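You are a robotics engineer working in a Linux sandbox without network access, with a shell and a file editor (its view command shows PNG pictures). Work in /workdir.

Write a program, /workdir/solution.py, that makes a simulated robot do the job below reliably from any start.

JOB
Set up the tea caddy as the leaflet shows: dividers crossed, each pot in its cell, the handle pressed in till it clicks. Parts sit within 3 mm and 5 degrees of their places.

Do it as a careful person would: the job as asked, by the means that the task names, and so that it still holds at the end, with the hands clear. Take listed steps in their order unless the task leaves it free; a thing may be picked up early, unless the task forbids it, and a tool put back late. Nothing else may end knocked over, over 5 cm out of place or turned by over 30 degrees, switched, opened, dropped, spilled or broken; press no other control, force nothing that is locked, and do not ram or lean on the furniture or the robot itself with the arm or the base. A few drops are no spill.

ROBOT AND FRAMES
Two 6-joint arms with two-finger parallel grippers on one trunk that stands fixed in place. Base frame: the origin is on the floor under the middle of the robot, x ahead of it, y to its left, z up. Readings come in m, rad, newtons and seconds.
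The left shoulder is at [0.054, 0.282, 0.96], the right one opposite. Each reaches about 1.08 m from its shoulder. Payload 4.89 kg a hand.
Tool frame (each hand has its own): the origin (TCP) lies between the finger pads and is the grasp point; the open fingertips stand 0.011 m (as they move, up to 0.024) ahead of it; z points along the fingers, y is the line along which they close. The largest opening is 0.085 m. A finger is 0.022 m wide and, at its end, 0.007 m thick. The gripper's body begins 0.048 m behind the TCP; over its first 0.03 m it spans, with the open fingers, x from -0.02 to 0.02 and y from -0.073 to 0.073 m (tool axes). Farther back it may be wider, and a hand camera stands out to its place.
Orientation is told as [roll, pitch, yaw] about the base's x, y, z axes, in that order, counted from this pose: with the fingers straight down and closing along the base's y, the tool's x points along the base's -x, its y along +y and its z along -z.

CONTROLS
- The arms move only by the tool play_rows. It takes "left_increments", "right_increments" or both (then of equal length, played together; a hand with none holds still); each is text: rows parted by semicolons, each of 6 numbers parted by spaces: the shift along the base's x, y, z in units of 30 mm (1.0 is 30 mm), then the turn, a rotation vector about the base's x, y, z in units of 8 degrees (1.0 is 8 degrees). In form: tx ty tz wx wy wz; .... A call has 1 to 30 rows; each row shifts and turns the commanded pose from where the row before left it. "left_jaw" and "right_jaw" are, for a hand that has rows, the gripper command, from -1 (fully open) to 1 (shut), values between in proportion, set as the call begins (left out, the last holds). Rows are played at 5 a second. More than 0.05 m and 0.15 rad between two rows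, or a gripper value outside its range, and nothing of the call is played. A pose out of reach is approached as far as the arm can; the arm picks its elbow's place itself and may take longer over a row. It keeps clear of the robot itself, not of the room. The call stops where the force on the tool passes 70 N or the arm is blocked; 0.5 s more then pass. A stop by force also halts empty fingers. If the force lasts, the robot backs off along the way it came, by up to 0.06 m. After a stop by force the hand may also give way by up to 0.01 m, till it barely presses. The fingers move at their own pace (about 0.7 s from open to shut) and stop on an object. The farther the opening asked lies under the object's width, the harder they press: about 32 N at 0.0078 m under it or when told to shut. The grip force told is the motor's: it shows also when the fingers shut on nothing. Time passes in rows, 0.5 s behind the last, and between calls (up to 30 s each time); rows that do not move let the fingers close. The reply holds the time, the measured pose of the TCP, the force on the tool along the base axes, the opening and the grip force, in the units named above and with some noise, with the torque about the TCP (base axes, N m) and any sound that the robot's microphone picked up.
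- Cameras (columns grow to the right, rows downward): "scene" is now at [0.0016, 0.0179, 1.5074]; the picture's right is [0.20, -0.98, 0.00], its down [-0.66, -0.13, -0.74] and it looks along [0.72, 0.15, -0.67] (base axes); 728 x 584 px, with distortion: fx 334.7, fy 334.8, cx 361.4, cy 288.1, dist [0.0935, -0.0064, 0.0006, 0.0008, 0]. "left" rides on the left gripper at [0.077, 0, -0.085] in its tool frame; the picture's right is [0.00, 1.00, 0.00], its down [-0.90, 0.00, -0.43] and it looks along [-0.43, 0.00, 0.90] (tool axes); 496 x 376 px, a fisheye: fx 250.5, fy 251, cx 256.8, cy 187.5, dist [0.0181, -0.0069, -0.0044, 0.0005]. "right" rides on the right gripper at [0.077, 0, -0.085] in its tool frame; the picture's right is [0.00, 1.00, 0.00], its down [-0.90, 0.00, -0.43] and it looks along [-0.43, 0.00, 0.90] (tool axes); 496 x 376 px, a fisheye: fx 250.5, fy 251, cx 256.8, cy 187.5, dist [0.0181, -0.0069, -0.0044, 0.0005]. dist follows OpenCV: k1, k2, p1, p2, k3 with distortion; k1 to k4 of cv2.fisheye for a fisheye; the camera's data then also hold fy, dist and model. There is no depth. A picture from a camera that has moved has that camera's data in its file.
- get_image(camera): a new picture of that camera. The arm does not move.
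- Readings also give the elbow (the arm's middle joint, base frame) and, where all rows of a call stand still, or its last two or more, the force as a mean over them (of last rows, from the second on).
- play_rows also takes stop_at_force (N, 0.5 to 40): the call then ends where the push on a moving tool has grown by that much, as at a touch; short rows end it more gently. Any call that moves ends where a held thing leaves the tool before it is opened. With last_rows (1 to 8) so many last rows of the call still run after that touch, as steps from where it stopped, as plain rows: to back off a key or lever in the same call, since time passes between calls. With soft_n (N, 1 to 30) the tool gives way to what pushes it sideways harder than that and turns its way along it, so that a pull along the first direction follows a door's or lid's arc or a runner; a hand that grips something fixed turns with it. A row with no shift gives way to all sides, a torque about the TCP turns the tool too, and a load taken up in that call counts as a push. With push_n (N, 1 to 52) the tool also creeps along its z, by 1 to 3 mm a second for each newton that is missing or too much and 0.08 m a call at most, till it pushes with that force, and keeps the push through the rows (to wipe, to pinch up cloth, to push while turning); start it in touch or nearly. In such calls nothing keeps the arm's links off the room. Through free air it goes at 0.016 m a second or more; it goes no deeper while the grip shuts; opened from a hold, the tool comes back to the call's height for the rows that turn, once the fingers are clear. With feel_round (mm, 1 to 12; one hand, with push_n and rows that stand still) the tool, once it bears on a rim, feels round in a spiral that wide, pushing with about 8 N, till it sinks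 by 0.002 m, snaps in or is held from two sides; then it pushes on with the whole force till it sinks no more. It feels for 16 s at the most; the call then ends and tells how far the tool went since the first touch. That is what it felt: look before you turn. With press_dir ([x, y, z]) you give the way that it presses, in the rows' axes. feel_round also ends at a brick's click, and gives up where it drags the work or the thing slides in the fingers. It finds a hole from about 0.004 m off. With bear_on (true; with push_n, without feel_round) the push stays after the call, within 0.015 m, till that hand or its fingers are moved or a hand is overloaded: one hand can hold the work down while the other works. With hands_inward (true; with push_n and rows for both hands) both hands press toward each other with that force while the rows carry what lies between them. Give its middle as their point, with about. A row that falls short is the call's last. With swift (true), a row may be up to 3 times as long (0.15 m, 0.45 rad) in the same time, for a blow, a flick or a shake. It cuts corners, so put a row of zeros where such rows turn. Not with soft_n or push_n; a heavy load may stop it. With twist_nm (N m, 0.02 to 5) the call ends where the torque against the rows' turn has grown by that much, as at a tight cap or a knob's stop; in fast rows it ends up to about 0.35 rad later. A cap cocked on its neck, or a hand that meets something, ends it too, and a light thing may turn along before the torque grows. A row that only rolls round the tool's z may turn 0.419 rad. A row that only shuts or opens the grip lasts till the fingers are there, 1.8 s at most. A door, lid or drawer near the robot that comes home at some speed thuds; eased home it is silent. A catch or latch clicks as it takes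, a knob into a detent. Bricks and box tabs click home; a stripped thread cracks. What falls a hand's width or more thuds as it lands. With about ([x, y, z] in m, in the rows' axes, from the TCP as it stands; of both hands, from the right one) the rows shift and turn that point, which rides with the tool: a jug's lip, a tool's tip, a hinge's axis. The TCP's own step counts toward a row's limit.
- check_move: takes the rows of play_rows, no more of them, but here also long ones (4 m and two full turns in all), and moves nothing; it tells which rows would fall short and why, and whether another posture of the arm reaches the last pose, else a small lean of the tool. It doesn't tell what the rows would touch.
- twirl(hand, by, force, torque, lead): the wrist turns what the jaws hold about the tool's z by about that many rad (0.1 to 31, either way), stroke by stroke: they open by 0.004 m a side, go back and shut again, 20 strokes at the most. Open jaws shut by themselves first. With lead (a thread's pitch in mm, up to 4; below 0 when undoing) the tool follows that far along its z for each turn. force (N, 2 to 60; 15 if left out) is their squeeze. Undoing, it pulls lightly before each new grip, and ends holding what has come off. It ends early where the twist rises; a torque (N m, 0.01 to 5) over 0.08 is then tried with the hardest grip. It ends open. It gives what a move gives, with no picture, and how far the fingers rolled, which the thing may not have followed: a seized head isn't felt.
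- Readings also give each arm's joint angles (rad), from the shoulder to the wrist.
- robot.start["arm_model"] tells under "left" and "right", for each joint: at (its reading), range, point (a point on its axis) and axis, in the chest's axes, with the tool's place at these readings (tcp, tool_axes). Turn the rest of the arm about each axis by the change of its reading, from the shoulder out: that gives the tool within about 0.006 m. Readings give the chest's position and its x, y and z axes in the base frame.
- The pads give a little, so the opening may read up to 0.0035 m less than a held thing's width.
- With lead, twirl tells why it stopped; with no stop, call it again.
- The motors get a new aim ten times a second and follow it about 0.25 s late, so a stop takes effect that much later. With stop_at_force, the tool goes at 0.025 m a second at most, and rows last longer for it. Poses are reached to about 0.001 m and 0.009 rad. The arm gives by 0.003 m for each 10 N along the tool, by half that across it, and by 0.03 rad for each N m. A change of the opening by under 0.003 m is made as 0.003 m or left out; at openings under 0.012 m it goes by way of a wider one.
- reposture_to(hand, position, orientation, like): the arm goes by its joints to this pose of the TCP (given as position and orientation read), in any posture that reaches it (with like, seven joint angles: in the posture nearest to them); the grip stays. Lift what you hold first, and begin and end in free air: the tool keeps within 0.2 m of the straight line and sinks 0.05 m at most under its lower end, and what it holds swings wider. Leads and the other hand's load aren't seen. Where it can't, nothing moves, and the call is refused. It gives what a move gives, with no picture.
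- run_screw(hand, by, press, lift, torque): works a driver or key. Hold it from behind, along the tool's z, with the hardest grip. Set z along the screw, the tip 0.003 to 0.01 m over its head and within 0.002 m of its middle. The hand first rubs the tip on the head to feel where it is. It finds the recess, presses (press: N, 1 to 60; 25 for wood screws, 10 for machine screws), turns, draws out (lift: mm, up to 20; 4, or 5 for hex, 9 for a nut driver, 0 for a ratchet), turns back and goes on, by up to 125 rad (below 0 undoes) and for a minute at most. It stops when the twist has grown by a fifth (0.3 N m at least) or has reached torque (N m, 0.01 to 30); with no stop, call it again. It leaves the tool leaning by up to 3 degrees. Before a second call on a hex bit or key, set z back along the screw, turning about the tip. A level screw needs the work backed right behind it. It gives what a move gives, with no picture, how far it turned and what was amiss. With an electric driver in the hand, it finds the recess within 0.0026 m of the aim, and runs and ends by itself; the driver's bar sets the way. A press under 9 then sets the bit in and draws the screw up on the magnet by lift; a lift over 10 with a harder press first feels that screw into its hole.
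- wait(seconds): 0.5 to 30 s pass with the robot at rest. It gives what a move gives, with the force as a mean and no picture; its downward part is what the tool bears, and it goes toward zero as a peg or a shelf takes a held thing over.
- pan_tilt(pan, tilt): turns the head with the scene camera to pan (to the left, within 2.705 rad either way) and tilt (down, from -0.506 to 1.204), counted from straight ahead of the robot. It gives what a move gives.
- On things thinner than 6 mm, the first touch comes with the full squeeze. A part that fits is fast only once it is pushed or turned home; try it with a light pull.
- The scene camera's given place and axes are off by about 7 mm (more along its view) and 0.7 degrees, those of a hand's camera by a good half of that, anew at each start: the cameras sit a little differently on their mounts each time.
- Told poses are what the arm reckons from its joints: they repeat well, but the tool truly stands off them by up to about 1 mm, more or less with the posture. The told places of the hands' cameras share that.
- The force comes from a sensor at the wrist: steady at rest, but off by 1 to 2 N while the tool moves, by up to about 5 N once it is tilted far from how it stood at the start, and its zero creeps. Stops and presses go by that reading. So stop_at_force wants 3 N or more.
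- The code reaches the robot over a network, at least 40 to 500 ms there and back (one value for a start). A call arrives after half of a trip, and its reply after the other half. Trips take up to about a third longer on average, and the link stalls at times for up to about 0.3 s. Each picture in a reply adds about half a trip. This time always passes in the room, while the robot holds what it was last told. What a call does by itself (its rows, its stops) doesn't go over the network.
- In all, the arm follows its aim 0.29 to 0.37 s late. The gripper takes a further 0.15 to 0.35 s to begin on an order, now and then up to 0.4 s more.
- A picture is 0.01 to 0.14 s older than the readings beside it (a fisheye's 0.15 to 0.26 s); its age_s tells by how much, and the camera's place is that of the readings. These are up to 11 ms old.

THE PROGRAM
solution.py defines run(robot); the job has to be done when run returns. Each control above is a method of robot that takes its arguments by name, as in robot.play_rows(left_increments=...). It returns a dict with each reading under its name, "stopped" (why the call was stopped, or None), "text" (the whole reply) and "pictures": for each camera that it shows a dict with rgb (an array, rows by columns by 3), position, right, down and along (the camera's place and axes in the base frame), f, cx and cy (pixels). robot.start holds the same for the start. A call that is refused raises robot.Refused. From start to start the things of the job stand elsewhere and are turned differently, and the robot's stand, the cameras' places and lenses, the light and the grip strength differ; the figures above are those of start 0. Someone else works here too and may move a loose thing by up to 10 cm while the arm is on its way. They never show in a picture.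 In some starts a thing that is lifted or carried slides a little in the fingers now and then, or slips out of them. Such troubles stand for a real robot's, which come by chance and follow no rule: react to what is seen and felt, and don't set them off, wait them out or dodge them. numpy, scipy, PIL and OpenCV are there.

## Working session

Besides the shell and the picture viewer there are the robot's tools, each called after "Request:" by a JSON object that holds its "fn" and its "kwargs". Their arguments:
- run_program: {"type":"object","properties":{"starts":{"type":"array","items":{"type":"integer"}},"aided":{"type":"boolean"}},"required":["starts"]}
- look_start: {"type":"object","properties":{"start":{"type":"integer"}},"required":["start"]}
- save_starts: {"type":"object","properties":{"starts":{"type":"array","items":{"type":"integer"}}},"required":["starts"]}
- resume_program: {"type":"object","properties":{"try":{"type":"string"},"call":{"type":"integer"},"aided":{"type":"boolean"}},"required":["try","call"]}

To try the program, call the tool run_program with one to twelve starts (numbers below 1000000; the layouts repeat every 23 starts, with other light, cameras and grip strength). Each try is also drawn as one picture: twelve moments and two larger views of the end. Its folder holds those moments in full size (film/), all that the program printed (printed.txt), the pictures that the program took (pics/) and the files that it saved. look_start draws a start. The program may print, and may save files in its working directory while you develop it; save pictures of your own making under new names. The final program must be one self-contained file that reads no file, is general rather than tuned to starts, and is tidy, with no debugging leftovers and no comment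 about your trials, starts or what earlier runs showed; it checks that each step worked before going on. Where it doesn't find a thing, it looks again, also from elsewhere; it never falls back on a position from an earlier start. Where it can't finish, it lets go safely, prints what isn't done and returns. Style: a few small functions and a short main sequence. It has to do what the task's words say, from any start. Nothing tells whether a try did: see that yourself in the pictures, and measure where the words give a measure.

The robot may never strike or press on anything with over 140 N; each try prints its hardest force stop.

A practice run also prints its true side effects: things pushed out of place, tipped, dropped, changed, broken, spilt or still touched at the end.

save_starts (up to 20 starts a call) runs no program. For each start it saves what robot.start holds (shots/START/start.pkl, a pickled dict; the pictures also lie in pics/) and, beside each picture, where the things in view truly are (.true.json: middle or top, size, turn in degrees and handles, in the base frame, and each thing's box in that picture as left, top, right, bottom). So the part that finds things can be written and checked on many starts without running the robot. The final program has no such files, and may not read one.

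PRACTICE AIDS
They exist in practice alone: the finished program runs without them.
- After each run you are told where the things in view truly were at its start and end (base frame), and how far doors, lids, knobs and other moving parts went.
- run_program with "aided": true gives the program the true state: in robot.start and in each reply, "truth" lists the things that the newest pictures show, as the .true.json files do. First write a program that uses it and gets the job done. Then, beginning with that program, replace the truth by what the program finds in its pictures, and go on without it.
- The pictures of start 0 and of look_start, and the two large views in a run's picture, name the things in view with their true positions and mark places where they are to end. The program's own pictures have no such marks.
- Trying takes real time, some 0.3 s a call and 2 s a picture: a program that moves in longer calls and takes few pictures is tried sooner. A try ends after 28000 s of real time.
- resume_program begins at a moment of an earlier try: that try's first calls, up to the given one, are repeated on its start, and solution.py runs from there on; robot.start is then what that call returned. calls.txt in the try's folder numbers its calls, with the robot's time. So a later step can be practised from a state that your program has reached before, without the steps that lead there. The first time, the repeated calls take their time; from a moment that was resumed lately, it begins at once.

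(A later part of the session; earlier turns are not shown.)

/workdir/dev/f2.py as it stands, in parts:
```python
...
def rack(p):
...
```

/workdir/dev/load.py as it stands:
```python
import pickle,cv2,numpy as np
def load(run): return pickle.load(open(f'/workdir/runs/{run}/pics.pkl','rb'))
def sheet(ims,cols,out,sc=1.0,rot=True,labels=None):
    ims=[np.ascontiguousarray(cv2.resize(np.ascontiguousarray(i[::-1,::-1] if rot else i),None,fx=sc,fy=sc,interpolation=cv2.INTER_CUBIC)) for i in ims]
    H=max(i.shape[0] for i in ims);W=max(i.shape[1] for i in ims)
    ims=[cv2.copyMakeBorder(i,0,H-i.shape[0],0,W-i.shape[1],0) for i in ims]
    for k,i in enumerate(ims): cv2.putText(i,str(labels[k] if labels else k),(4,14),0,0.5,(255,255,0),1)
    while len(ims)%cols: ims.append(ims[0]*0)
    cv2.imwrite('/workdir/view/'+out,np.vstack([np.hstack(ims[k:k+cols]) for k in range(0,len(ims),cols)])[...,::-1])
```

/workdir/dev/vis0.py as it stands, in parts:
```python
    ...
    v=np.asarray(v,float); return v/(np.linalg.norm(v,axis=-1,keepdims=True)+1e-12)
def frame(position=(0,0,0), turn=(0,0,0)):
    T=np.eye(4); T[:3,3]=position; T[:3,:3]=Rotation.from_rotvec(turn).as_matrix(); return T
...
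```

View /workdir/view/a.png

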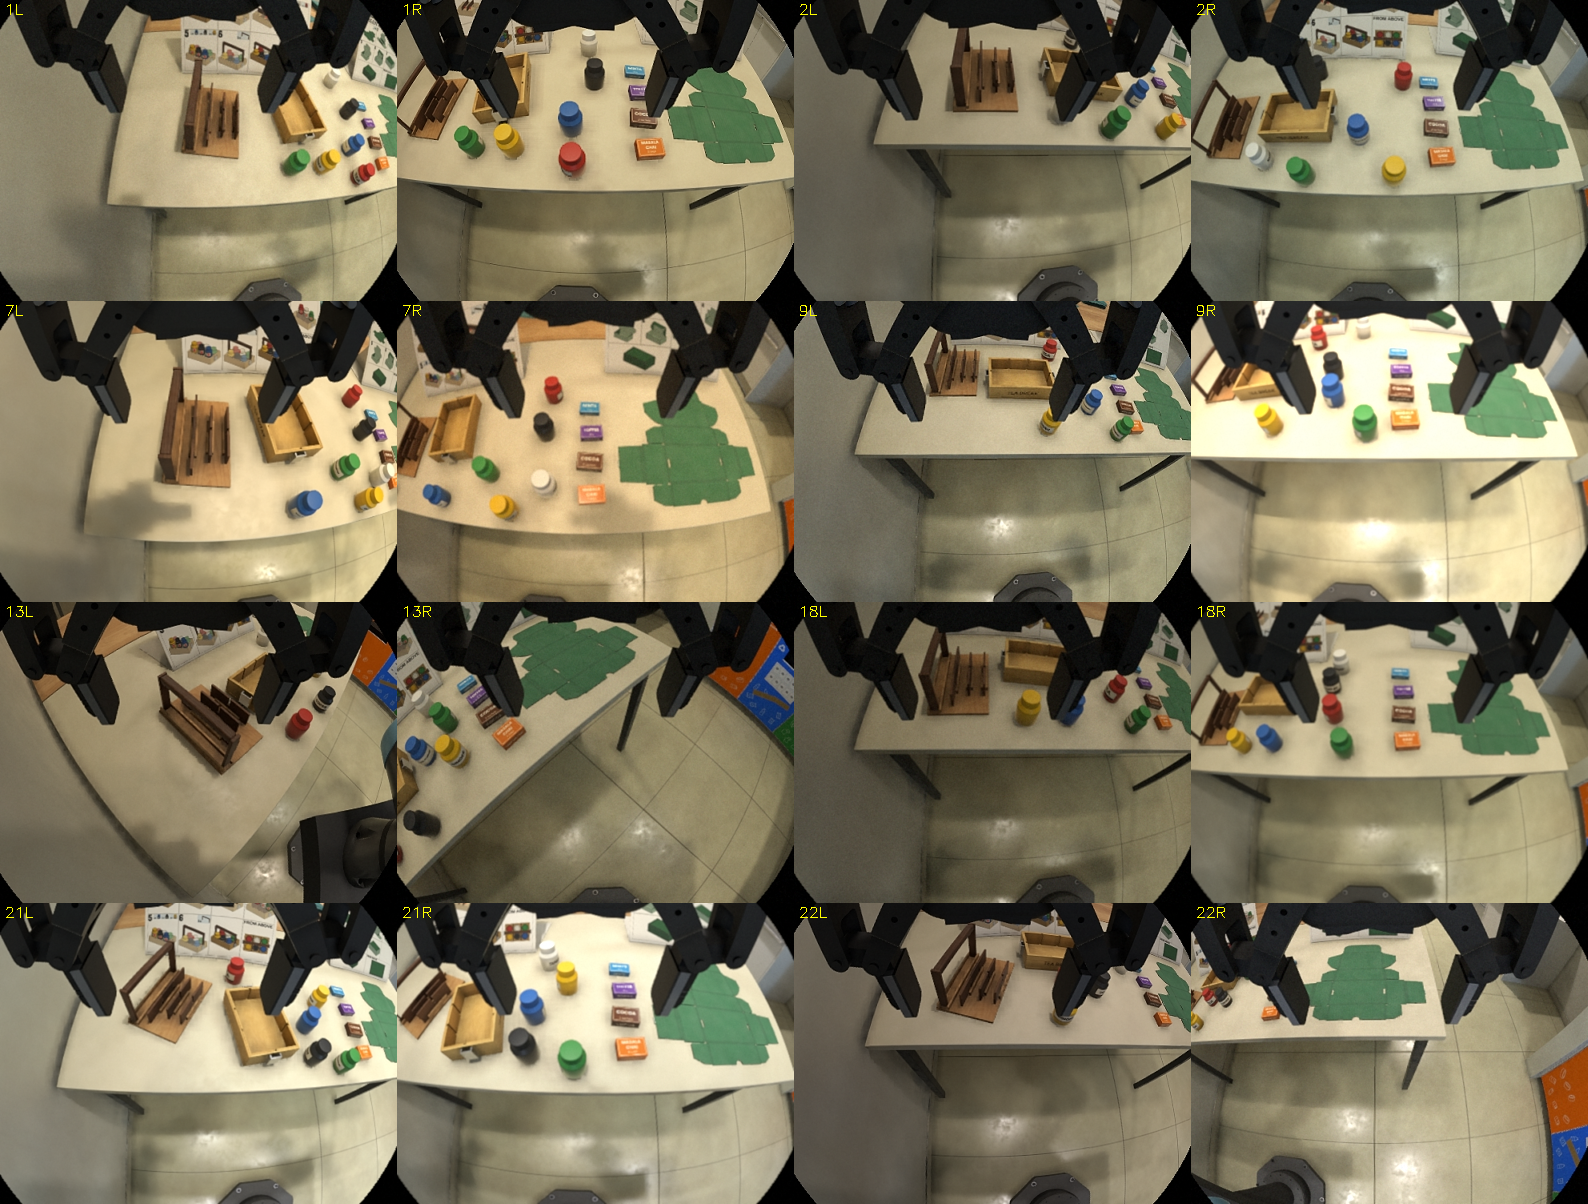

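```bash
mkdir -p /workdir/src; cd /workdir/src; cat > a_geometry.py <<'E'
"""Sets up the tea caddy as its leaflet shows: dividers, pots, handle.

Every thing is a small solid model whose outline is fitted to the edges in the hand
cameras' pictures. Poses are 4 x 4 matrices; lengths are in m unless they carry MM.
"""
import functools
import itertools

import cv2
import numpy as np
from numpy.linalg import inv, norm
from scipy import ndimage
from scipy.spatial.transform import Rotation

MM = 0.001
DEG = np.pi / 180
TABLE_HEIGHT = 0.74
DOWN = np.diag([-1.0, 1.0, -1.0, 1.0])


class Stuck(Exception):
    """A step that could not be done."""


# ---------------------------------------------------------------- poses and shapes

def frame(x=0.0, y=0.0, z=0.0, roll=0.0, pitch=0.0, yaw=0.0):
    pose = np.eye(4)
    pose[:3, :3] = Rotation.from_euler("xyz", [roll, pitch, yaw]).as_matrix()
    pose[:3, 3] = x, y, z
    return pose


def apply(pose, points):
    return np.asarray(points) @ pose[:3, :3].T + pose[:3, 3]


def raised(pose, by):
    return frame(z=by) @ pose


def heading(pose):
    return np.arctan2(pose[1, 0], pose[0, 0])


def turn_between(a, b):
    return Rotation.from_matrix(b[:3, :3] @ a[:3, :3].T).as_rotvec()


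def wrap(angle):
    return (angle + np.pi) % (2 * np.pi) - np.pi


def unit(vectors):
    return vectors / (norm(vectors, axis=-1, keepdims=True) + 1e-12)


def grid(radius, step):
    """Level offsets that cover a square."""
    ticks = np.arange(-round(radius / step), round(radius / step) + 1) * step
    return np.array([(x, y, 0.0) for x in ticks for y in ticks])


def box(x0, x1, y0, y1, z0, z1, mirror=""):
    """A box given in mm, with its mirror images in x and y if asked."""
    boxes = [np.array([[x0, y0, z0], [x1, y1, z1]]) * MM]
    for axis in mirror:
        flip = np.where(np.arange(3) == "xy".index(axis), -1, 1)
        boxes += [np.sort(b * flip, axis=0) for b in boxes]
    return boxes


class Blocks:
    """A shape made of boxes. It looks the same after each of its `turns` about z."""

    def __init__(self, boxes, turns=(0.0, np.pi), step=2.5 * MM):
        self.boxes, self.turns = np.array(boxes), turns
        low, high = self.boxes[:, 0], self.boxes[:, 1]
        self.core = np.vstack([low + share * (high - low) for share in (0.2, 0.4, 0.6, 0.8)])
        points, tangents = [], []
        for (start, end), axis in itertools.product(self.boxes, range(3)):
            along, a, b = np.roll(np.eye(3), -axis, axis=0)
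            size = end - start
            count = max(1, int(size[axis] / step))
            line = start + np.outer((np.arange(count) + 0.5) / count, along * size)
            edges = np.vstack([line + (i * a + j * b) * size for i in (0, 1) for j in (0, 1)])
            filled = sum(self.distance(edges + 0.2 * MM * (i * a + j * b)) < 0
                         for i in (-1, 1) for j in (-1, 1))
            points.append(edges[filled % 2 == 1])
            tangents.append(np.tile(along, (len(points[-1]), 1)))
        self.points, self.tangents = np.vstack(points), np.vstack(tangents)

    def distance(self, points):
        beyond = np.maximum(self.boxes[:, 0] - points[:, None], points[:, None] - self.boxes[:, 1])
        return (norm(np.maximum(beyond, 0), axis=2) + np.minimum(beyond.max(2), 0)).min(1)

    def hides(self, eye, points):
        rays = (points - eye + 1e-9)[:, None]
        a, b = (self.boxes[:, 0] + 1e-5 - eye) / rays, (self.boxes[:, 1] - 1e-5 - eye) / rays
        enter, leave = np.minimum(a, b).max(2), np.maximum(a, b).min(2)
        return ((enter < leave) & (leave > 0) & (enter < 1 - MM / norm(rays, axis=2))).any(1)

    def outline(self, eye):
        seen = ~self.hides(eye, self.points)
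        return self.points[seen], self.tangents[seen]


class Pot:
    """A round body with a narrower cap."""
    DRUMS = np.array([[24.7, 2, 48], [18.7, 58, 73.6]]) * MM
    SOLIDS = np.array([[24.3, 2, 47.6], [21.0, 47, 52], [18.3, 52, 73.2]]) * MM
    turns = np.arange(24) * 15 * DEG

    def __init__(self):
        around = np.arange(60) * 6 * DEG
        ring = np.column_stack([np.cos(around), np.sin(around), np.zeros(60)])
        self.points = np.vstack([ring * r + [0, 0, z] for r, *ends in self.DRUMS for z in ends])
        self.tangents = np.tile(np.cross([0, 0, 1], ring), (4, 1))
        self.core = np.vstack([ring[::10] * r * MM + [0, 0, z * MM]
                               for r, z in ((6, 72), (14, 72), (14, 62), (21, 50))])

    def distance(self, points):
        radial, z = norm(points[:, :2], axis=1)[:, None], points[:, 2:]
        radius, low, high = self.SOLIDS.T
        return np.maximum(radial - radius, np.maximum(low - z, z - high)).min(1) - 0.7 * MM

    def hides(self, eye, points):
        rays = points - eye + 1e-9
        radius, low, high = self.SOLIDS.T
        flat = (rays[:, :2] ** 2).sum(1)[:, None]
        nearest = -(rays[:, :2] @ eye[:2])[:, None] / flat
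        half = np.sqrt(np.maximum(nearest ** 2 - (eye[:2] @ eye[:2] - radius ** 2) / flat, 0))
        a, b = (low - eye[2]) / rays[:, 2:], (high - eye[2]) / rays[:, 2:]
        enter = np.maximum(nearest - half, np.minimum(a, b))
        leave = np.minimum(nearest + half, np.maximum(a, b))
        return ((enter < leave) & (leave > 0) & (enter < 1)).any(1)

    def outline(self, eye):
        points, tangents = [self.points], [self.tangents]
        for (radius, low, high), side in itertools.product(self.DRUMS, (-1, 1)):
            at = np.arctan2(eye[1], eye[0]) + side * np.arccos(min(1, radius / norm(eye[:2])))
            points.append([(radius * np.cos(at), radius * np.sin(at), z)
                           for z in np.arange(low + 2 * MM, high, 2.5 * MM)])
            tangents.append(np.tile([0.0, 0.0, 1.0], (len(points[-1]), 1)))
        points, tangents = np.vstack(points), np.vstack(tangents)
        seen = ~self.hides(eye, points)
        return points[seen], tangents[seen]


def fingertip(opening):
    """How far the fingertips stand ahead of the TCP at this opening."""
    return np.sqrt(0.0575 ** 2 - (opening / 2 - 0.0057) ** 2) - 0.0332


@functools.lru_cache(maxsize=None)
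def gripper(opening_mm):
    """Fingers, linkages, palm and camera in the tool frame."""
    half, tip = opening_mm / 2, fingertip(opening_mm * MM) / MM
    swing = 0.8 * (1 - opening_mm / 85)
    knuckle = (30.6 + 31.7 * np.cos(swing - 0.12), -83.1 + 31.7 * np.sin(swing - 0.12))
    boxes = (box(-11, 11, half, half + 7, tip - 38, tip, "y")
             + box(-8, 8, half + 7, half + 13, tip - 45, tip - 6, "y")
             + box(-10, 10, half + 7, half + 25, tip - 56, tip - 38, "y")
             + box(-18, 18, -32, 32, -80, -49) + box(-36, 36, -38, 38, -290, -78)
             + box(-54, -30, -20, 20, -100, -60) + box(68, 102, -15, 15, -115, -84))
    for depth, start, end in ((14, (half + 25.5, tip - 51), knuckle),
                              (19.5, (half + 7.5, tip - 44.5), (13.2, -77))):
        for y, z in np.linspace(start, end, 6):
            boxes += box(-depth, depth, y - 6, y + 6, z - 6, z + 6, "y")
    return Blocks(boxes, step=10 * MM)


def pads(opening):
    half, tip = opening / 2 / MM, fingertip(opening) / MM
    return Blocks(box(-11, 11, half, half + 7, tip - 37.5, tip - 2, "y"), step=MM)


# ---------------------------------------------------------------- the kit and the leaflet
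# Each shape has x along its length and z up from its foot.

CADDY = Blocks(box(-94, 94, -64.5, 64.5, 0, 10.3) + box(-94, 94, 60.5, 64.5, 10.3, 52, "y")
               + box(90, 94, -60.5, 60.5, 10.3, 52, "x") + box(32.8, 90, 56.5, 60.5, 10.3, 52, "xy")
               + box(-26.2, 26.2, 56.5, 60.5, 10.3, 52, "y") + box(86, 90, 3.3, 56.5, 10.3, 52, "xy")
               + box(102, 104.2, -13.5, 13.5, 14, 46, "x") + box(94, 102, 11.2, 13.5, 14, 46, "xy"))
SHORT = Blocks(box(-59.5, 59.5, -2.5, 2.5, 0, 21) + box(3.3, 59.5, -2.5, 2.5, 21, 42, "x"), step=1.2 * MM)
LONG = Blocks(box(-89, 89, -2.5, 2.5, 21, 42) + box(-26.2, 26.2, -2.5, 2.5, 0, 21)
              + box(32.8, 89, -2.5, 2.5, 0, 21, "x"), step=1.2 * MM)
HANDLE = Blocks(box(95, 101, -10, 10, 0, 112, "x") + box(-95, 95, -8.85, 8.85, 98.7, 109.6), step=2 * MM)
RACK = Blocks(box(-108, 108, -70, 70, 0, 8)
              + [b + [0, y * MM, 0] for y, length, gap in ((-59, 40, 3.7), (-24, 40, 3.7), (11, 50, 3.7), (51, 106, 11.2))
                 for b in box(-length, length, gap, gap + 4.5, 8, 19.5, "y")], turns=(0.0,))
POT = Pot()

# Colours against the table's: log of red / green, of blue / green and of brightness; then their spreads.
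COLOURS = {
    "oak": ((0.16, -0.42, -0.5), (0.1, 0.2, 0.7)),
    "beech": ((0.3, -0.35, -0.7), (0.12, 0.2, 0.7)),
    "walnut": ((0.28, -0.2, -1.5), (0.17, 0.22, 0.7)),
    "red": ((0.95, -0.05, -0.85), (0.35, 0.25, 0.7)),
    "white": ((-0.04, 0.1, -0.05), (0.08, 0.12, 0.5)),
    "green": ((-0.7, -0.45, -0.8), (0.25, 0.2, 0.7)),
    "yellow": ((0.17, -1.25, -0.4), (0.12, 0.5, 0.7)),
    "black": ((-0.04, 0.12, -1.45), (0.12, 0.17, 0.55)),
    "blue": ((-0.52, 0.62, -0.65), (0.25, 0.25, 0.7)),
}


class Thing:
    """A shape with its pose, its place in the caddy (`home`) and its slot in the rack."""

    def __init__(self, name, shape, colour, home=None, slot=None, pose=None):
        self.name, self.shape, self.colour = name, shape, colour
        self.home, self.slot, self.pose = home, slot, pose

    def hides(self, eye, points):
        into = inv(self.pose)
        return self.shape.hides(apply(into, eye), apply(into, points))

    def distance(self, points):
        return self.shape.distance(apply(inv(self.pose), points))


def leaflet():
    """The parts in the leaflet's order. The caddy's lettered front faces its -y."""
    def home(x, y, z=10, yaw=0.0):
        return frame(x * MM, y * MM, z * MM, yaw=yaw)

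    def slot(y):
        return frame(0, y * MM, 8 * MM)

    return [
        Thing("first short divider", SHORT, "walnut", home(-29.5, 0, yaw=90 * DEG), slot(-59)),
        Thing("second short divider", SHORT, "walnut", home(29.5, 0, yaw=90 * DEG), slot(-24)),
        Thing("long divider", LONG, "walnut", home(0, 0), slot(11)),
        Thing("cardamom pot", POT, "green", home(59, 29.5)),
        Thing("sugar pot", POT, "white", home(0, 29.5)),
        Thing("tea pot", POT, "red", home(-59, 29.5)),
        Thing("milk powder pot", POT, "blue", home(59, -29.5)),
        Thing("coffee pot", POT, "black", home(0, -29.5)),
        Thing("ginger pot", POT, "yellow", home(-59, -29.5)),
        Thing("handle", HANDLE, "walnut", home(0, 0, 16), slot(51)),
    ]
E
cat > b_vision.py <<'E'


# ---------------------------------------------------------------- pictures

class View:
    """A picture with its camera. `arm` is the arm that carries the camera, if any."""

    def __init__(self, picture, arm=None):
        self.picture, self.arm = picture, arm
        self.rgb = picture["rgb"].astype(np.float32)
        self.told = np.eye(4)
        axes = np.column_stack([picture[key] for key in ("right", "down", "along")])
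        self.told[:3, :3], self.told[:3, 3] = Rotation.from_matrix(axes).as_matrix(), picture["position"]
        self.opening = arm.opening if arm else None
        self.free = self.unblocked()

    @property
    def camera(self):
        return self.told @ self.arm.correction if self.arm else self.told

    @property
    def eye(self):
        return self.camera[:3, 3]

    @property
    def tool(self):
        return self.told @ inv(self.arm.mount)

    def lens(self, points):
        """Pixels of points that are given in the camera's frame."""
        x, y, z = np.moveaxis(points, -1, 0)
        k = self.picture["dist"]
        if self.picture["model"] == "fisheye":
            radius = np.hypot(x, y) + 1e-9
            angle = np.minimum(np.arctan2(radius, z), 1.6)
            gain = angle * np.polyval([k[3], k[2], k[1], k[0], 1], angle ** 2) / radius
            u, v = x * gain, y * gain
        else:
            x, y = (np.clip(a / np.maximum(z, MM), -2, 2) for a in (x, y))
            r2 = x * x + y * y
            gain = np.polyval([k[4], k[1], k[0], 1], r2)
            u = x * gain + 2 * k[2] * x * y + k[3] * (r2 + 2 * x * x)
            v = y * gain + 2 * k[3] * x * y + k[2] * (r2 + 2 * y * y)
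        return np.stack([u * self.picture["f"] + self.picture["cx"],
                         v * self.picture["fy"] + self.picture["cy"]], -1)

    def pixels(self, points):
        return self.lens(apply(inv(self.camera), points))

    def unblocked(self):
        """The pixels that show neither the picture's border nor the camera's own gripper."""
        free = np.zeros(self.rgb.shape[:2], np.uint8)
        free[2:-2, 2:-2] = 1
        if self.arm:
            rows, columns = np.indices(free.shape)
            free[np.hypot(columns - self.picture["cx"], rows - self.picture["cy"]) > 1.04 * self.picture["f"]] = 0
            for low, high in gripper(round(self.opening / MM)).boxes:
                if high[0] < 0.06:
                    corners = np.array(list(itertools.product(*np.linspace(low, high, 3).T)))
                    hull = cv2.convexHull(self.pixels(apply(self.tool, corners)).astype(np.int32))
                    cv2.fillConvexPoly(free, hull, 0)
        return cv2.erode(free, np.ones((5, 5), np.uint8)) > 0

    def sample(self, image, pixels, *layer):
        columns = np.clip(np.rint(pixels[..., 0]).astype(int), 0, image.shape[1] - 1)
        rows = np.clip(np.rint(pixels[..., 1]).astype(int), 0, image.shape[0] - 1)
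        return image[(rows, columns) + layer]

    def shows(self, points, others=()):
        """Which of these points are in plain view."""
        seen = self.sample(self.free, self.pixels(points))
        for other in others:
            seen[seen] = ~other.hides(self.eye, points[seen])
        return seen

    @functools.cached_property
    def tones(self):
        """Each pixel's colour against that of the table, in the terms of COLOURS."""
        logs = np.log(cv2.GaussianBlur(self.rgb, (0, 0), 1.0) + 4)
        tones = np.dstack([logs[..., 0] - logs[..., 1], logs[..., 2] - logs[..., 1], np.log(np.exp(logs).mean(2))])
        some = tones[self.free & (self.rgb.max(2) < 250)][::5]
        table = np.array([0.09, -0.22])
        for radius in (0.16, 0.1):
            pale = some[norm(some[:, :2] - table, axis=1) < radius]
            level = np.percentile(pale[:, 2], 80) if len(pale) > 100 else some[:, 2].max()
            if len(pale) > 100:
                table = np.median(pale[pale[:, 2] > level - 0.15, :2], axis=0)
        return tones - [*table, level]

    def likeness(self, colour):
        middle, spread = COLOURS[colour]
        return np.exp(-0.5 * (((self.tones - middle) / spread) ** 2).sum(2) ** 1.5 / 4)

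    @functools.cached_property
    def contrasts(self):
        """Each pixel's relative contrast across eight directions."""
        smooth = cv2.GaussianBlur(self.rgb, (0, 0), 1.0)
        level = norm(smooth, axis=2) + 40
        down, right = np.gradient(smooth, axis=(0, 1))
        return np.dstack([norm(np.cos(a) * right + np.sin(a) * down, axis=2) / level
                          for a in np.arange(8, dtype=np.float32) * np.float32(np.pi / 8)])

    @functools.cached_property
    def edges(self):
        """From 0 to 1: how clearly an edge crosses each of the eight directions."""
        aligned = self.contrasts / (self.contrasts.max(2, keepdims=True) + 1e-6)
        return np.minimum(self.contrasts / 0.04, 1) * aligned ** 6

    def normals(self, points, tangents):
        """Pixels of outline points, the outline's normals there, and the normals' direction numbers."""
        pixels = self.pixels(points)
        normals = unit(self.pixels(points + tangents * MM) - pixels)[:, ::-1] * [1, -1]
        return pixels, normals, np.rint(np.arctan2(normals[:, 1], normals[:, 0]) * 8 / np.pi).astype(int) % 8

    def nearest_edges(self, pixels, normals, reach):
        """Offset (px) and weight of the best edge within reach along each normal."""
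        steps = np.arange(-reach - 1.5, reach + 1.6, 0.5)
        profile = 0
        for aside in (-1.5, 0, 1.5):
            at = (pixels + aside * normals[:, ::-1] * [1, -1])[:, None] + steps[:, None] * normals[:, None]
            profile += cv2.remap(self.rgb, at.astype(np.float32), None, cv2.INTER_CUBIC) / 3
        slope = norm(profile[:, 3:] - profile[:, :-3], axis=2)
        contrast = (slope / (norm(profile[:, 3:] + profile[:, :-3], axis=2) / 2 + 40))[:, 1:-1]
        offsets = steps[1:-4] + 0.75
        before, here, after = slope[:, :-2], slope[:, 1:-1], slope[:, 2:]
        peaks = np.where((here >= before) & (here > after) & (contrast > 0.03), np.minimum(contrast, 0.2), 0)
        best = np.arange(len(pixels)), (peaks * np.exp(-(offsets / reach) ** 2)).argmax(1)
        fine = 0.25 * (before - after) / np.minimum(before - 2 * here + after, -1e-6)
        return (offsets + fine.clip(-0.5, 0.5))[best], peaks[best] / 0.2


def visible_outline(view, shape, pose, others):
    """The shape's outline points in plain view: in the shape's frame, then as in View.normals."""
    points, tangents = shape.outline(apply(inv(pose), view.eye))
    placed, tangents = apply(pose, points), tangents @ pose[:3, :3].T
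    seen = norm(np.cross(unit(placed - view.eye), tangents), axis=1) > 0.2
    if others is not None:
        seen &= view.shows(placed, others)
    return (points[seen], *view.normals(placed[seen], tangents[seen]))


def fit(views, shape, start, slack, others=(), reaches=(6, 3, 1.5, 1.5), axes=np.eye(4), mount_slack=None):
    """The pose near `start` that lays the shape's outline on the edges in the views.

    `slack` is how far it may be off, as shifts and turns about `axes`. With `mount_slack`
    the camera's place on its gripper is corrected too.
    """
    pivot = axes.copy()
    pivot[:3, 3] = apply(start, shape.core.mean(0))
    stiffness = 1 / np.r_[slack, mount_slack or [1e-9] * 6] ** 2
    arm, state, pose = views[0].arm, np.zeros(12), start
    correction = arm.correction if arm else None
    for reach in reaches:
        matches = []
        for view in views:
            points, pixels, normals, _ = visible_outline(view, shape, pose, others)
            if len(points):
                offsets, weights = view.nearest_edges(pixels, normals, reach)
                matches.append((view, points, pixels + offsets[:, None] * normals, normals, weights))
        for _ in range(4):
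            hessian, gradient = np.diag(stiffness), stiffness * state
            for view, points, targets, normals, weights in matches:
                seen = apply(inv(view.camera) @ pose, points)
                pixels = view.lens(seen)
                misses = ((pixels - targets) * normals).sum(1)
                pull = np.column_stack([((view.lens(seen + d) - pixels) * normals).sum(1) / 1e-5
                                        for d in np.eye(3) * 1e-5])
                turned = pull @ (inv(view.camera) @ pivot)[:3, :3]
                levers = apply(inv(pivot) @ pose, points) - state[:3]
                jacobian = np.hstack([turned, np.cross(levers, turned), -pull, -np.cross(seen, pull)])
                trust = 2 * weights / (1 + (misses / (0.3 * reach)) ** 2)
                hessian = hessian + jacobian.T @ (jacobian * trust[:, None])
                gradient = gradient + jacobian.T @ (misses * trust)
            state -= np.linalg.solve(hessian, gradient)
            pose = pivot @ frame(*state[:6]) @ inv(pivot) @ start
            if mount_slack:
                arm.correction = correction @ frame(*state[6:])
    return pose


def agreement(view, thing, pose, others=()):
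    """From 0 to 1: how well the view bears out that the thing is at this pose."""
    points, pixels, normals, directions = visible_outline(view, thing.shape, pose, others)
    core = apply(pose, thing.shape.core)
    core = core[view.shows(core, others)]
    whole = len(thing.shape.outline(apply(inv(pose), view.eye))[0])
    if len(points) < max(30, 0.2 * whole) or len(core) < 2:
        return 0.0
    offsets, weights = view.nearest_edges(pixels, normals, 2.5)
    met = (weights > 0) * np.exp(-(offsets / 1.2) ** 2) * np.minimum(2 * view.sample(view.edges, pixels, directions), 1)
    colour = view.sample(view.likeness(thing.colour), view.pixels(core)).mean()
    return met.sum() / (len(met) + 10) * min(1.0, colour / 0.6)


RESTING = (0.01, 0.01, 0.5 * MM, 0.003, 0.003, 0.1)


def candidates(view, thing, centre, radius, stances, count=6):
    """The likeliest rough poses of a thing that stands in one of `stances` around `centre`."""
    likeness = view.likeness(thing.colour) * view.free
    spread = int(np.clip(0.003 * view.picture["f"] / norm(view.eye - centre), 1, 6))
    edges = cv2.dilate(view.edges, np.ones((2 * spread + 1,) * 2, np.uint8))
    edges[~view.free] = 0.4
    shifts, found = grid(0.02, 0.005), []
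    for tile in grid(radius, 0.045):
        if norm(tile) > radius + 0.03:
            continue
        for stance in stances:
            pose = frame(*(centre + tile)) @ stance
            core = apply(pose, thing.shape.core[::1 + len(thing.shape.core) // 32])
            if view.sample(likeness, view.pixels(core + shifts[::4, None])).mean(1).max() < 0.3:
                continue
            colour = view.sample(likeness, view.pixels(core + shifts[:, None])).mean(1)
            points, _, _, directions = visible_outline(view, thing.shape, pose, None)
            some = slice(None, None, 1 + len(points) // 120)
            shape = view.sample(edges, view.pixels(apply(pose, points[some]) + shifts[:, None]), directions[some])
            scores = shape.mean(1) * np.minimum(colour / 0.7, 1)
            found.append((scores.max(), frame(*shifts[scores.argmax()]) @ pose))
    return [pose for _, pose in sorted(found, key=lambda pair: -pair[0])[:count]]


def upright(shape):
    """Stances that cover every way a standing shape can be turned."""
    return [frame(yaw=yaw) for yaw in np.arange(0, 2 * np.pi / len(shape.turns), 6 * DEG if shape is not POT else 1)]


def search(view, thing, centre, radius, stances=None, others=()):
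    """The agreement and pose of the best match for a thing in one view."""
    best = (0.0, None)
    for guess in candidates(view, thing, centre, radius, stances or upright(thing.shape)):
        pose = fit([view], thing.shape, guess, RESTING, others)
        best = max(best, (agreement(view, thing, pose, others), pose), key=lambda pair: pair[0])
    return best
E
cd ../dev; cat > core.py <<'E'
import glob
for _f in sorted(glob.glob('/workdir/src/[a-y]_*.py')): exec(compile(open(_f).read(),_f,'exec'))
class FakeArm:
    def __init__(s,read,h,pic,correction=None):
        s.opening=read[h+'_width']; s.correction=np.eye(4) if correction is None else correction
        T=frame(*read[h+'_position'],*read[h+'_orientation'])@DOWN
        s.mount=inv(T)@View(pic).told
def overlay(view,things,sc=3,gain=1.3):
    im=cv2.resize(np.clip(view.rgb*gain,0,255).astype(np.uint8),None,fx=sc,fy=sc,interpolation=cv2.INTER_CUBIC)
    m=cv2.resize(view.free.astype(np.uint8),None,fx=sc,fy=sc,interpolation=cv2.INTER_NEAREST)
    cv2.drawContours(im,cv2.findContours(m,cv2.RETR_LIST,cv2.CHAIN_APPROX_NONE)[0],-1,(255,0,255),1)
    for t in things:
        if t.pose is None: continue
        for q in visible_outline(view,t.shape,t.pose,[o for o in things if o is not t and o.pose is not None])[1]:
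            x,y=np.round((q+0.5)*sc-0.5).astype(int); im[max(y,0):y+1+(sc>2),max(x,0):x+1+(sc>2)]=(0,255,255)
    return im
E
cat > t1.py <<'E'
from core import *
from load import *
import json,time,sys
parts=leaflet()
LOADED=Blocks([apply(p.slot,b) for p in parts if p.slot is not None for b in p.shape.boxes],turns=(0.,))
core=LOADED.core
LOADED=Blocks(list(LOADED.boxes)+list(RACK.boxes[:1]),turns=(0.,),step=4*MM); LOADED.core=core
things=[Thing('tea caddy',CADDY,'oak'),Thing('caddy handle',LOADED,'walnut')]+[p for p in parts if p.shape is POT]
for s in map(int,sys.argv[1:]):
    d=pickle.load(open(f'../shots/{s}/start.pkl','rb')); tr={}
    for c in('scene','left','right'):
        for t in json.load(open(f'../shots/{s}/pics/000_{c}.true.json'))['things']: tr[t['name']]=t
    for c in('scene','left','right'):
        v=View(d['pictures'][c],None if c=='scene' else FakeArm(d,c,d['pictures'][c])); o=[]; t0=time.time()
        for t in things:
            sc,pose=search(v,t,np.array([*tr['tea caddy']['centre'][:2],.74])+[0.01,0.013,0],0.45)
            e=-1 if pose is None else norm(apply(pose,[0,0.051 if t.shape is LOADED else 0,0])[:2]-tr[t.name]['centre'][:2])*1e3
            o.append('%s %.2f%s'%(t.colour[:3],sc,'/%-3d'%e if e<30 and e>=0 else ' XXX'))
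        print('%2d %-5s'%(s,c),' '.join(o),'%.0fs'%(time.time()-t0),flush=True)
E
export OMP_NUM_THREADS=1 OPENBLAS_NUM_THREADS=1; python3 t1.py 0 1 2 3 4 5 6 7 8 9 10 11 > /tmp/o1 2>&1 & python3 t1.py 12 13 14 15 16 17 18 19 20 21 22 > /tmp/o2 2>&1; wait; cat /tmp/o1 /tmp/o2
```

```text
Still running in the background as job /tmp/bash_jobs.1000/34a10f2f780d (pid 1530).
```

```bash
cat /tmp/bash_jobs.1000/34a10f2f780d/rc 2>/dev/null; echo ---; cat /tmp/o1 /tmp/o2; ps aux | grep python | head
```

```text
---
 0 scene oak 0.71/8   wal 0.54/13  gre 0.72/7   whi 0.71/12  red 0.77/6   blu 0.80/8   bla 0.69/16  yel 0.31 XXX 55s
 0 left  oak 0.50/6   wal 0.61/7   gre 0.65/8   whi 0.38 XXX red 0.71/7   blu 0.00 XXX bla 0.61/11  yel 0.23 XXX 26s
 0 right oak 0.28 XXX wal 0.65/7   gre 0.77/5   whi 0.65/5   red 0.73/5   blu 0.80/5   bla 0.26 XXX yel 0.81/5   22s
 1 scene oak 0.61/14  wal 0.69/16  gre 0.74/12  whi 0.45 XXX red 0.73/12  blu 0.68/12  bla 0.61/13  yel 0.81/13  66s
 1 left  oak 0.29 XXX wal 0.67/3   gre 0.70/2   whi 0.42 XXX red 0.77/3   blu 0.76/2   bla 0.60/2   yel 0.77/2   23s
 1 right oak 0.32/19  wal 0.63/13  gre 0.69/6   whi 0.34 XXX red 0.65/2   blu 0.67/4   bla 0.63/8   yel 0.67/3   19s
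 2 scene oak 0.61/12  wal 0.66/11  gre 0.74/12  whi 0.73/11  red 0.74/14  blu 0.77/13  bla 0.71/13  yel 0.76/13  53s
 2 left  oak 0.26 XXX wal 0.71/7   gre 0.74/8   whi 0.35 XXX red 0.20 XXX blu 0.74/11  bla 0.29 XXX yel 0.77/9   19s
 2 right oak 0.72/9   wal 0.68/9   gre 0.70/7   whi 0.73/8   red 0.77/11  blu 0.76/8   bla 0.54/11  yel 0.75/7   30s
 3 scene oak 0.59/19  wal 0.68/20  gre 0.71/18  whi 0.65/16  red 0.74/17  blu 0.68/20  bla 0.68/23  yel 0.78/17  62s
 3 left  oak 0.66/7   wal 0.70/6   gre 0.70/15  whi 0.65/12  red 0.73/11  blu 0.75/17  bla 0.35 XXX yel 0.78/13  27s
 3 right oak 0.59/15  wal 0.23 XXX gre 0.00 XXX whi 0.84/13  red 0.70/15  blu 0.00 XXX bla 0.29 XXX yel 0.84/14  28s
 4 scene oak 0.68/9   wal 0.67/10  gre 0.79/10  whi 0.44 XXX red 0.76/11  blu 0.79/10  bla 0.46 XXX yel 0.80/11  59s
 4 left  oak 0.34 XXX wal 0.74/6   gre 0.82/1   whi 0.33 XXX red 0.80/2   blu 0.72/3   bla 0.29 XXX yel 0.83/1   25s
 4 right oak 0.24 XXX wal 0.56/16  gre 0.72/4   whi 0.66/4   red 0.75/3   blu 0.77/10  bla 0.39 XXX yel 0.74/2   18s
 5 scene oak 0.69/11  wal 0.71/13  gre 0.73/9   whi 0.66/10  red 0.74/10  blu 0.73/9   bla 0.65/9   yel 0.77/10  58s
 5 left  oak 0.32 XXX wal 0.65/3   gre 0.75/3   whi 0.46 XXX red 0.76/3   blu 0.67/4   bla 0.67/4   yel 0.78/6   26s
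12 scene oak 0.61/13  wal 0.62/11  gre 0.73/15  whi 0.76/18  red 0.79/17  blu 0.78/16  bla 0.69/14  yel 0.82/11  53s
12 left  oak 0.32 XXX wal 0.69/3   gre 0.75/10  whi 0.32 XXX red 0.80/9   blu 0.26 XXX bla 0.76/9   yel 0.78/7   25s
12 right oak 0.26 XXX wal 0.72/5   gre 0.74/3   whi 0.72/3   red 0.75/3   blu 0.75/3   bla 0.64/2   yel 0.77/4   22s
13 scene oak 0.40 XXX wal 0.22 XXX gre 0.70/7   whi 0.75/7   red 0.30 XXX blu 0.75/7   bla 0.68/7   yel 0.80/5   28s
13 left  oak 0.22 XXX wal 0.67/10  gre 0.00 XXX whi 0.42 XXX red 0.74/12  blu 0.28 XXX bla 0.72/17  yel 0.23 XXX 19s
13 right oak 0.64/2   wal 0.22 XXX gre 0.80/2   whi 0.66/3   red 0.24 XXX blu 0.82/2   bla 0.68/3   yel 0.82/2   9s
14 scene oak 0.63/3   wal 0.63/5   gre 0.79/2   whi 0.74/6   red 0.60/2   blu 0.81/4   bla 0.74/5   yel 0.71/3   49s
14 left  oak 0.71/5   wal 0.64/5   gre 0.64/5   whi 0.66/8   red 0.67/7   blu 0.14 XXX bla 0.55/9   yel 0.24 XXX 24s
14 right oak 0.32 XXX wal 0.65/9   gre 0.49/5   whi 0.28 XXX red 0.53/12  blu 0.57/16  bla 0.28 XXX yel 0.21 XXX 23s
15 scene oak 0.75/1   wal 0.73/5   gre 0.81/4   whi 0.74/1   red 0.74/2   blu 0.81/1   bla 0.73/2   yel 0.83/3   61s
15 left  oak 0.60/1   wal 0.72/2   gre 0.63/5   whi 0.46 XXX red 0.72/3   blu 0.19 XXX bla 0.69/2   yel 0.81/3   27s
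15 right oak 0.23 XXX wal 0.67/10  gre 0.72/4   whi 0.36 XXX red 0.71/6   blu 0.31 XXX bla 0.67/7   yel 0.76/5   25s
16 scene oak 0.66/21  wal 0.70/21  gre 0.82/23  whi 0.69/17  red 0.80/16  blu 0.77/22  bla 0.71/24  yel 0.82/20  66s
16 left  oak 0.29 XXX wal 0.70/10  gre 0.73/15  whi 0.67/11  red 0.74/12  blu 0.68/17  bla 0.62/21  yel 0.76/14  26s
16 right oak 0.42/5   wal 0.68/2   gre 0.69/1   whi 0.68/1   red 0.74/2   blu 0.78/0   bla 0.71/0   yel 0.73/1   29s
17 scene oak 0.60/17  wal 0.50/20  gre 0.80/15  whi 0.76/15  red 0.78/14  blu 0.74/18  bla 0.73/14  yel 0.86/16  67s
17 left  oak 0.43 XXX wal 0.62/4   gre 0.12 XXX whi 0.26 XXX red 0.75/2   blu 0.29 XXX bla 0.29 XXX yel 0.39/15  27s
17 right oak 0.70/1   wal 0.72/2   gre 0.78/4   whi 0.74/5   red 0.72/3   blu 0.35 XXX bla 0.72/4   yel 0.77/3   30s
agent     1561  0.0  0.0   4320  2648 ?        S    09:41   0:00 grep python
```

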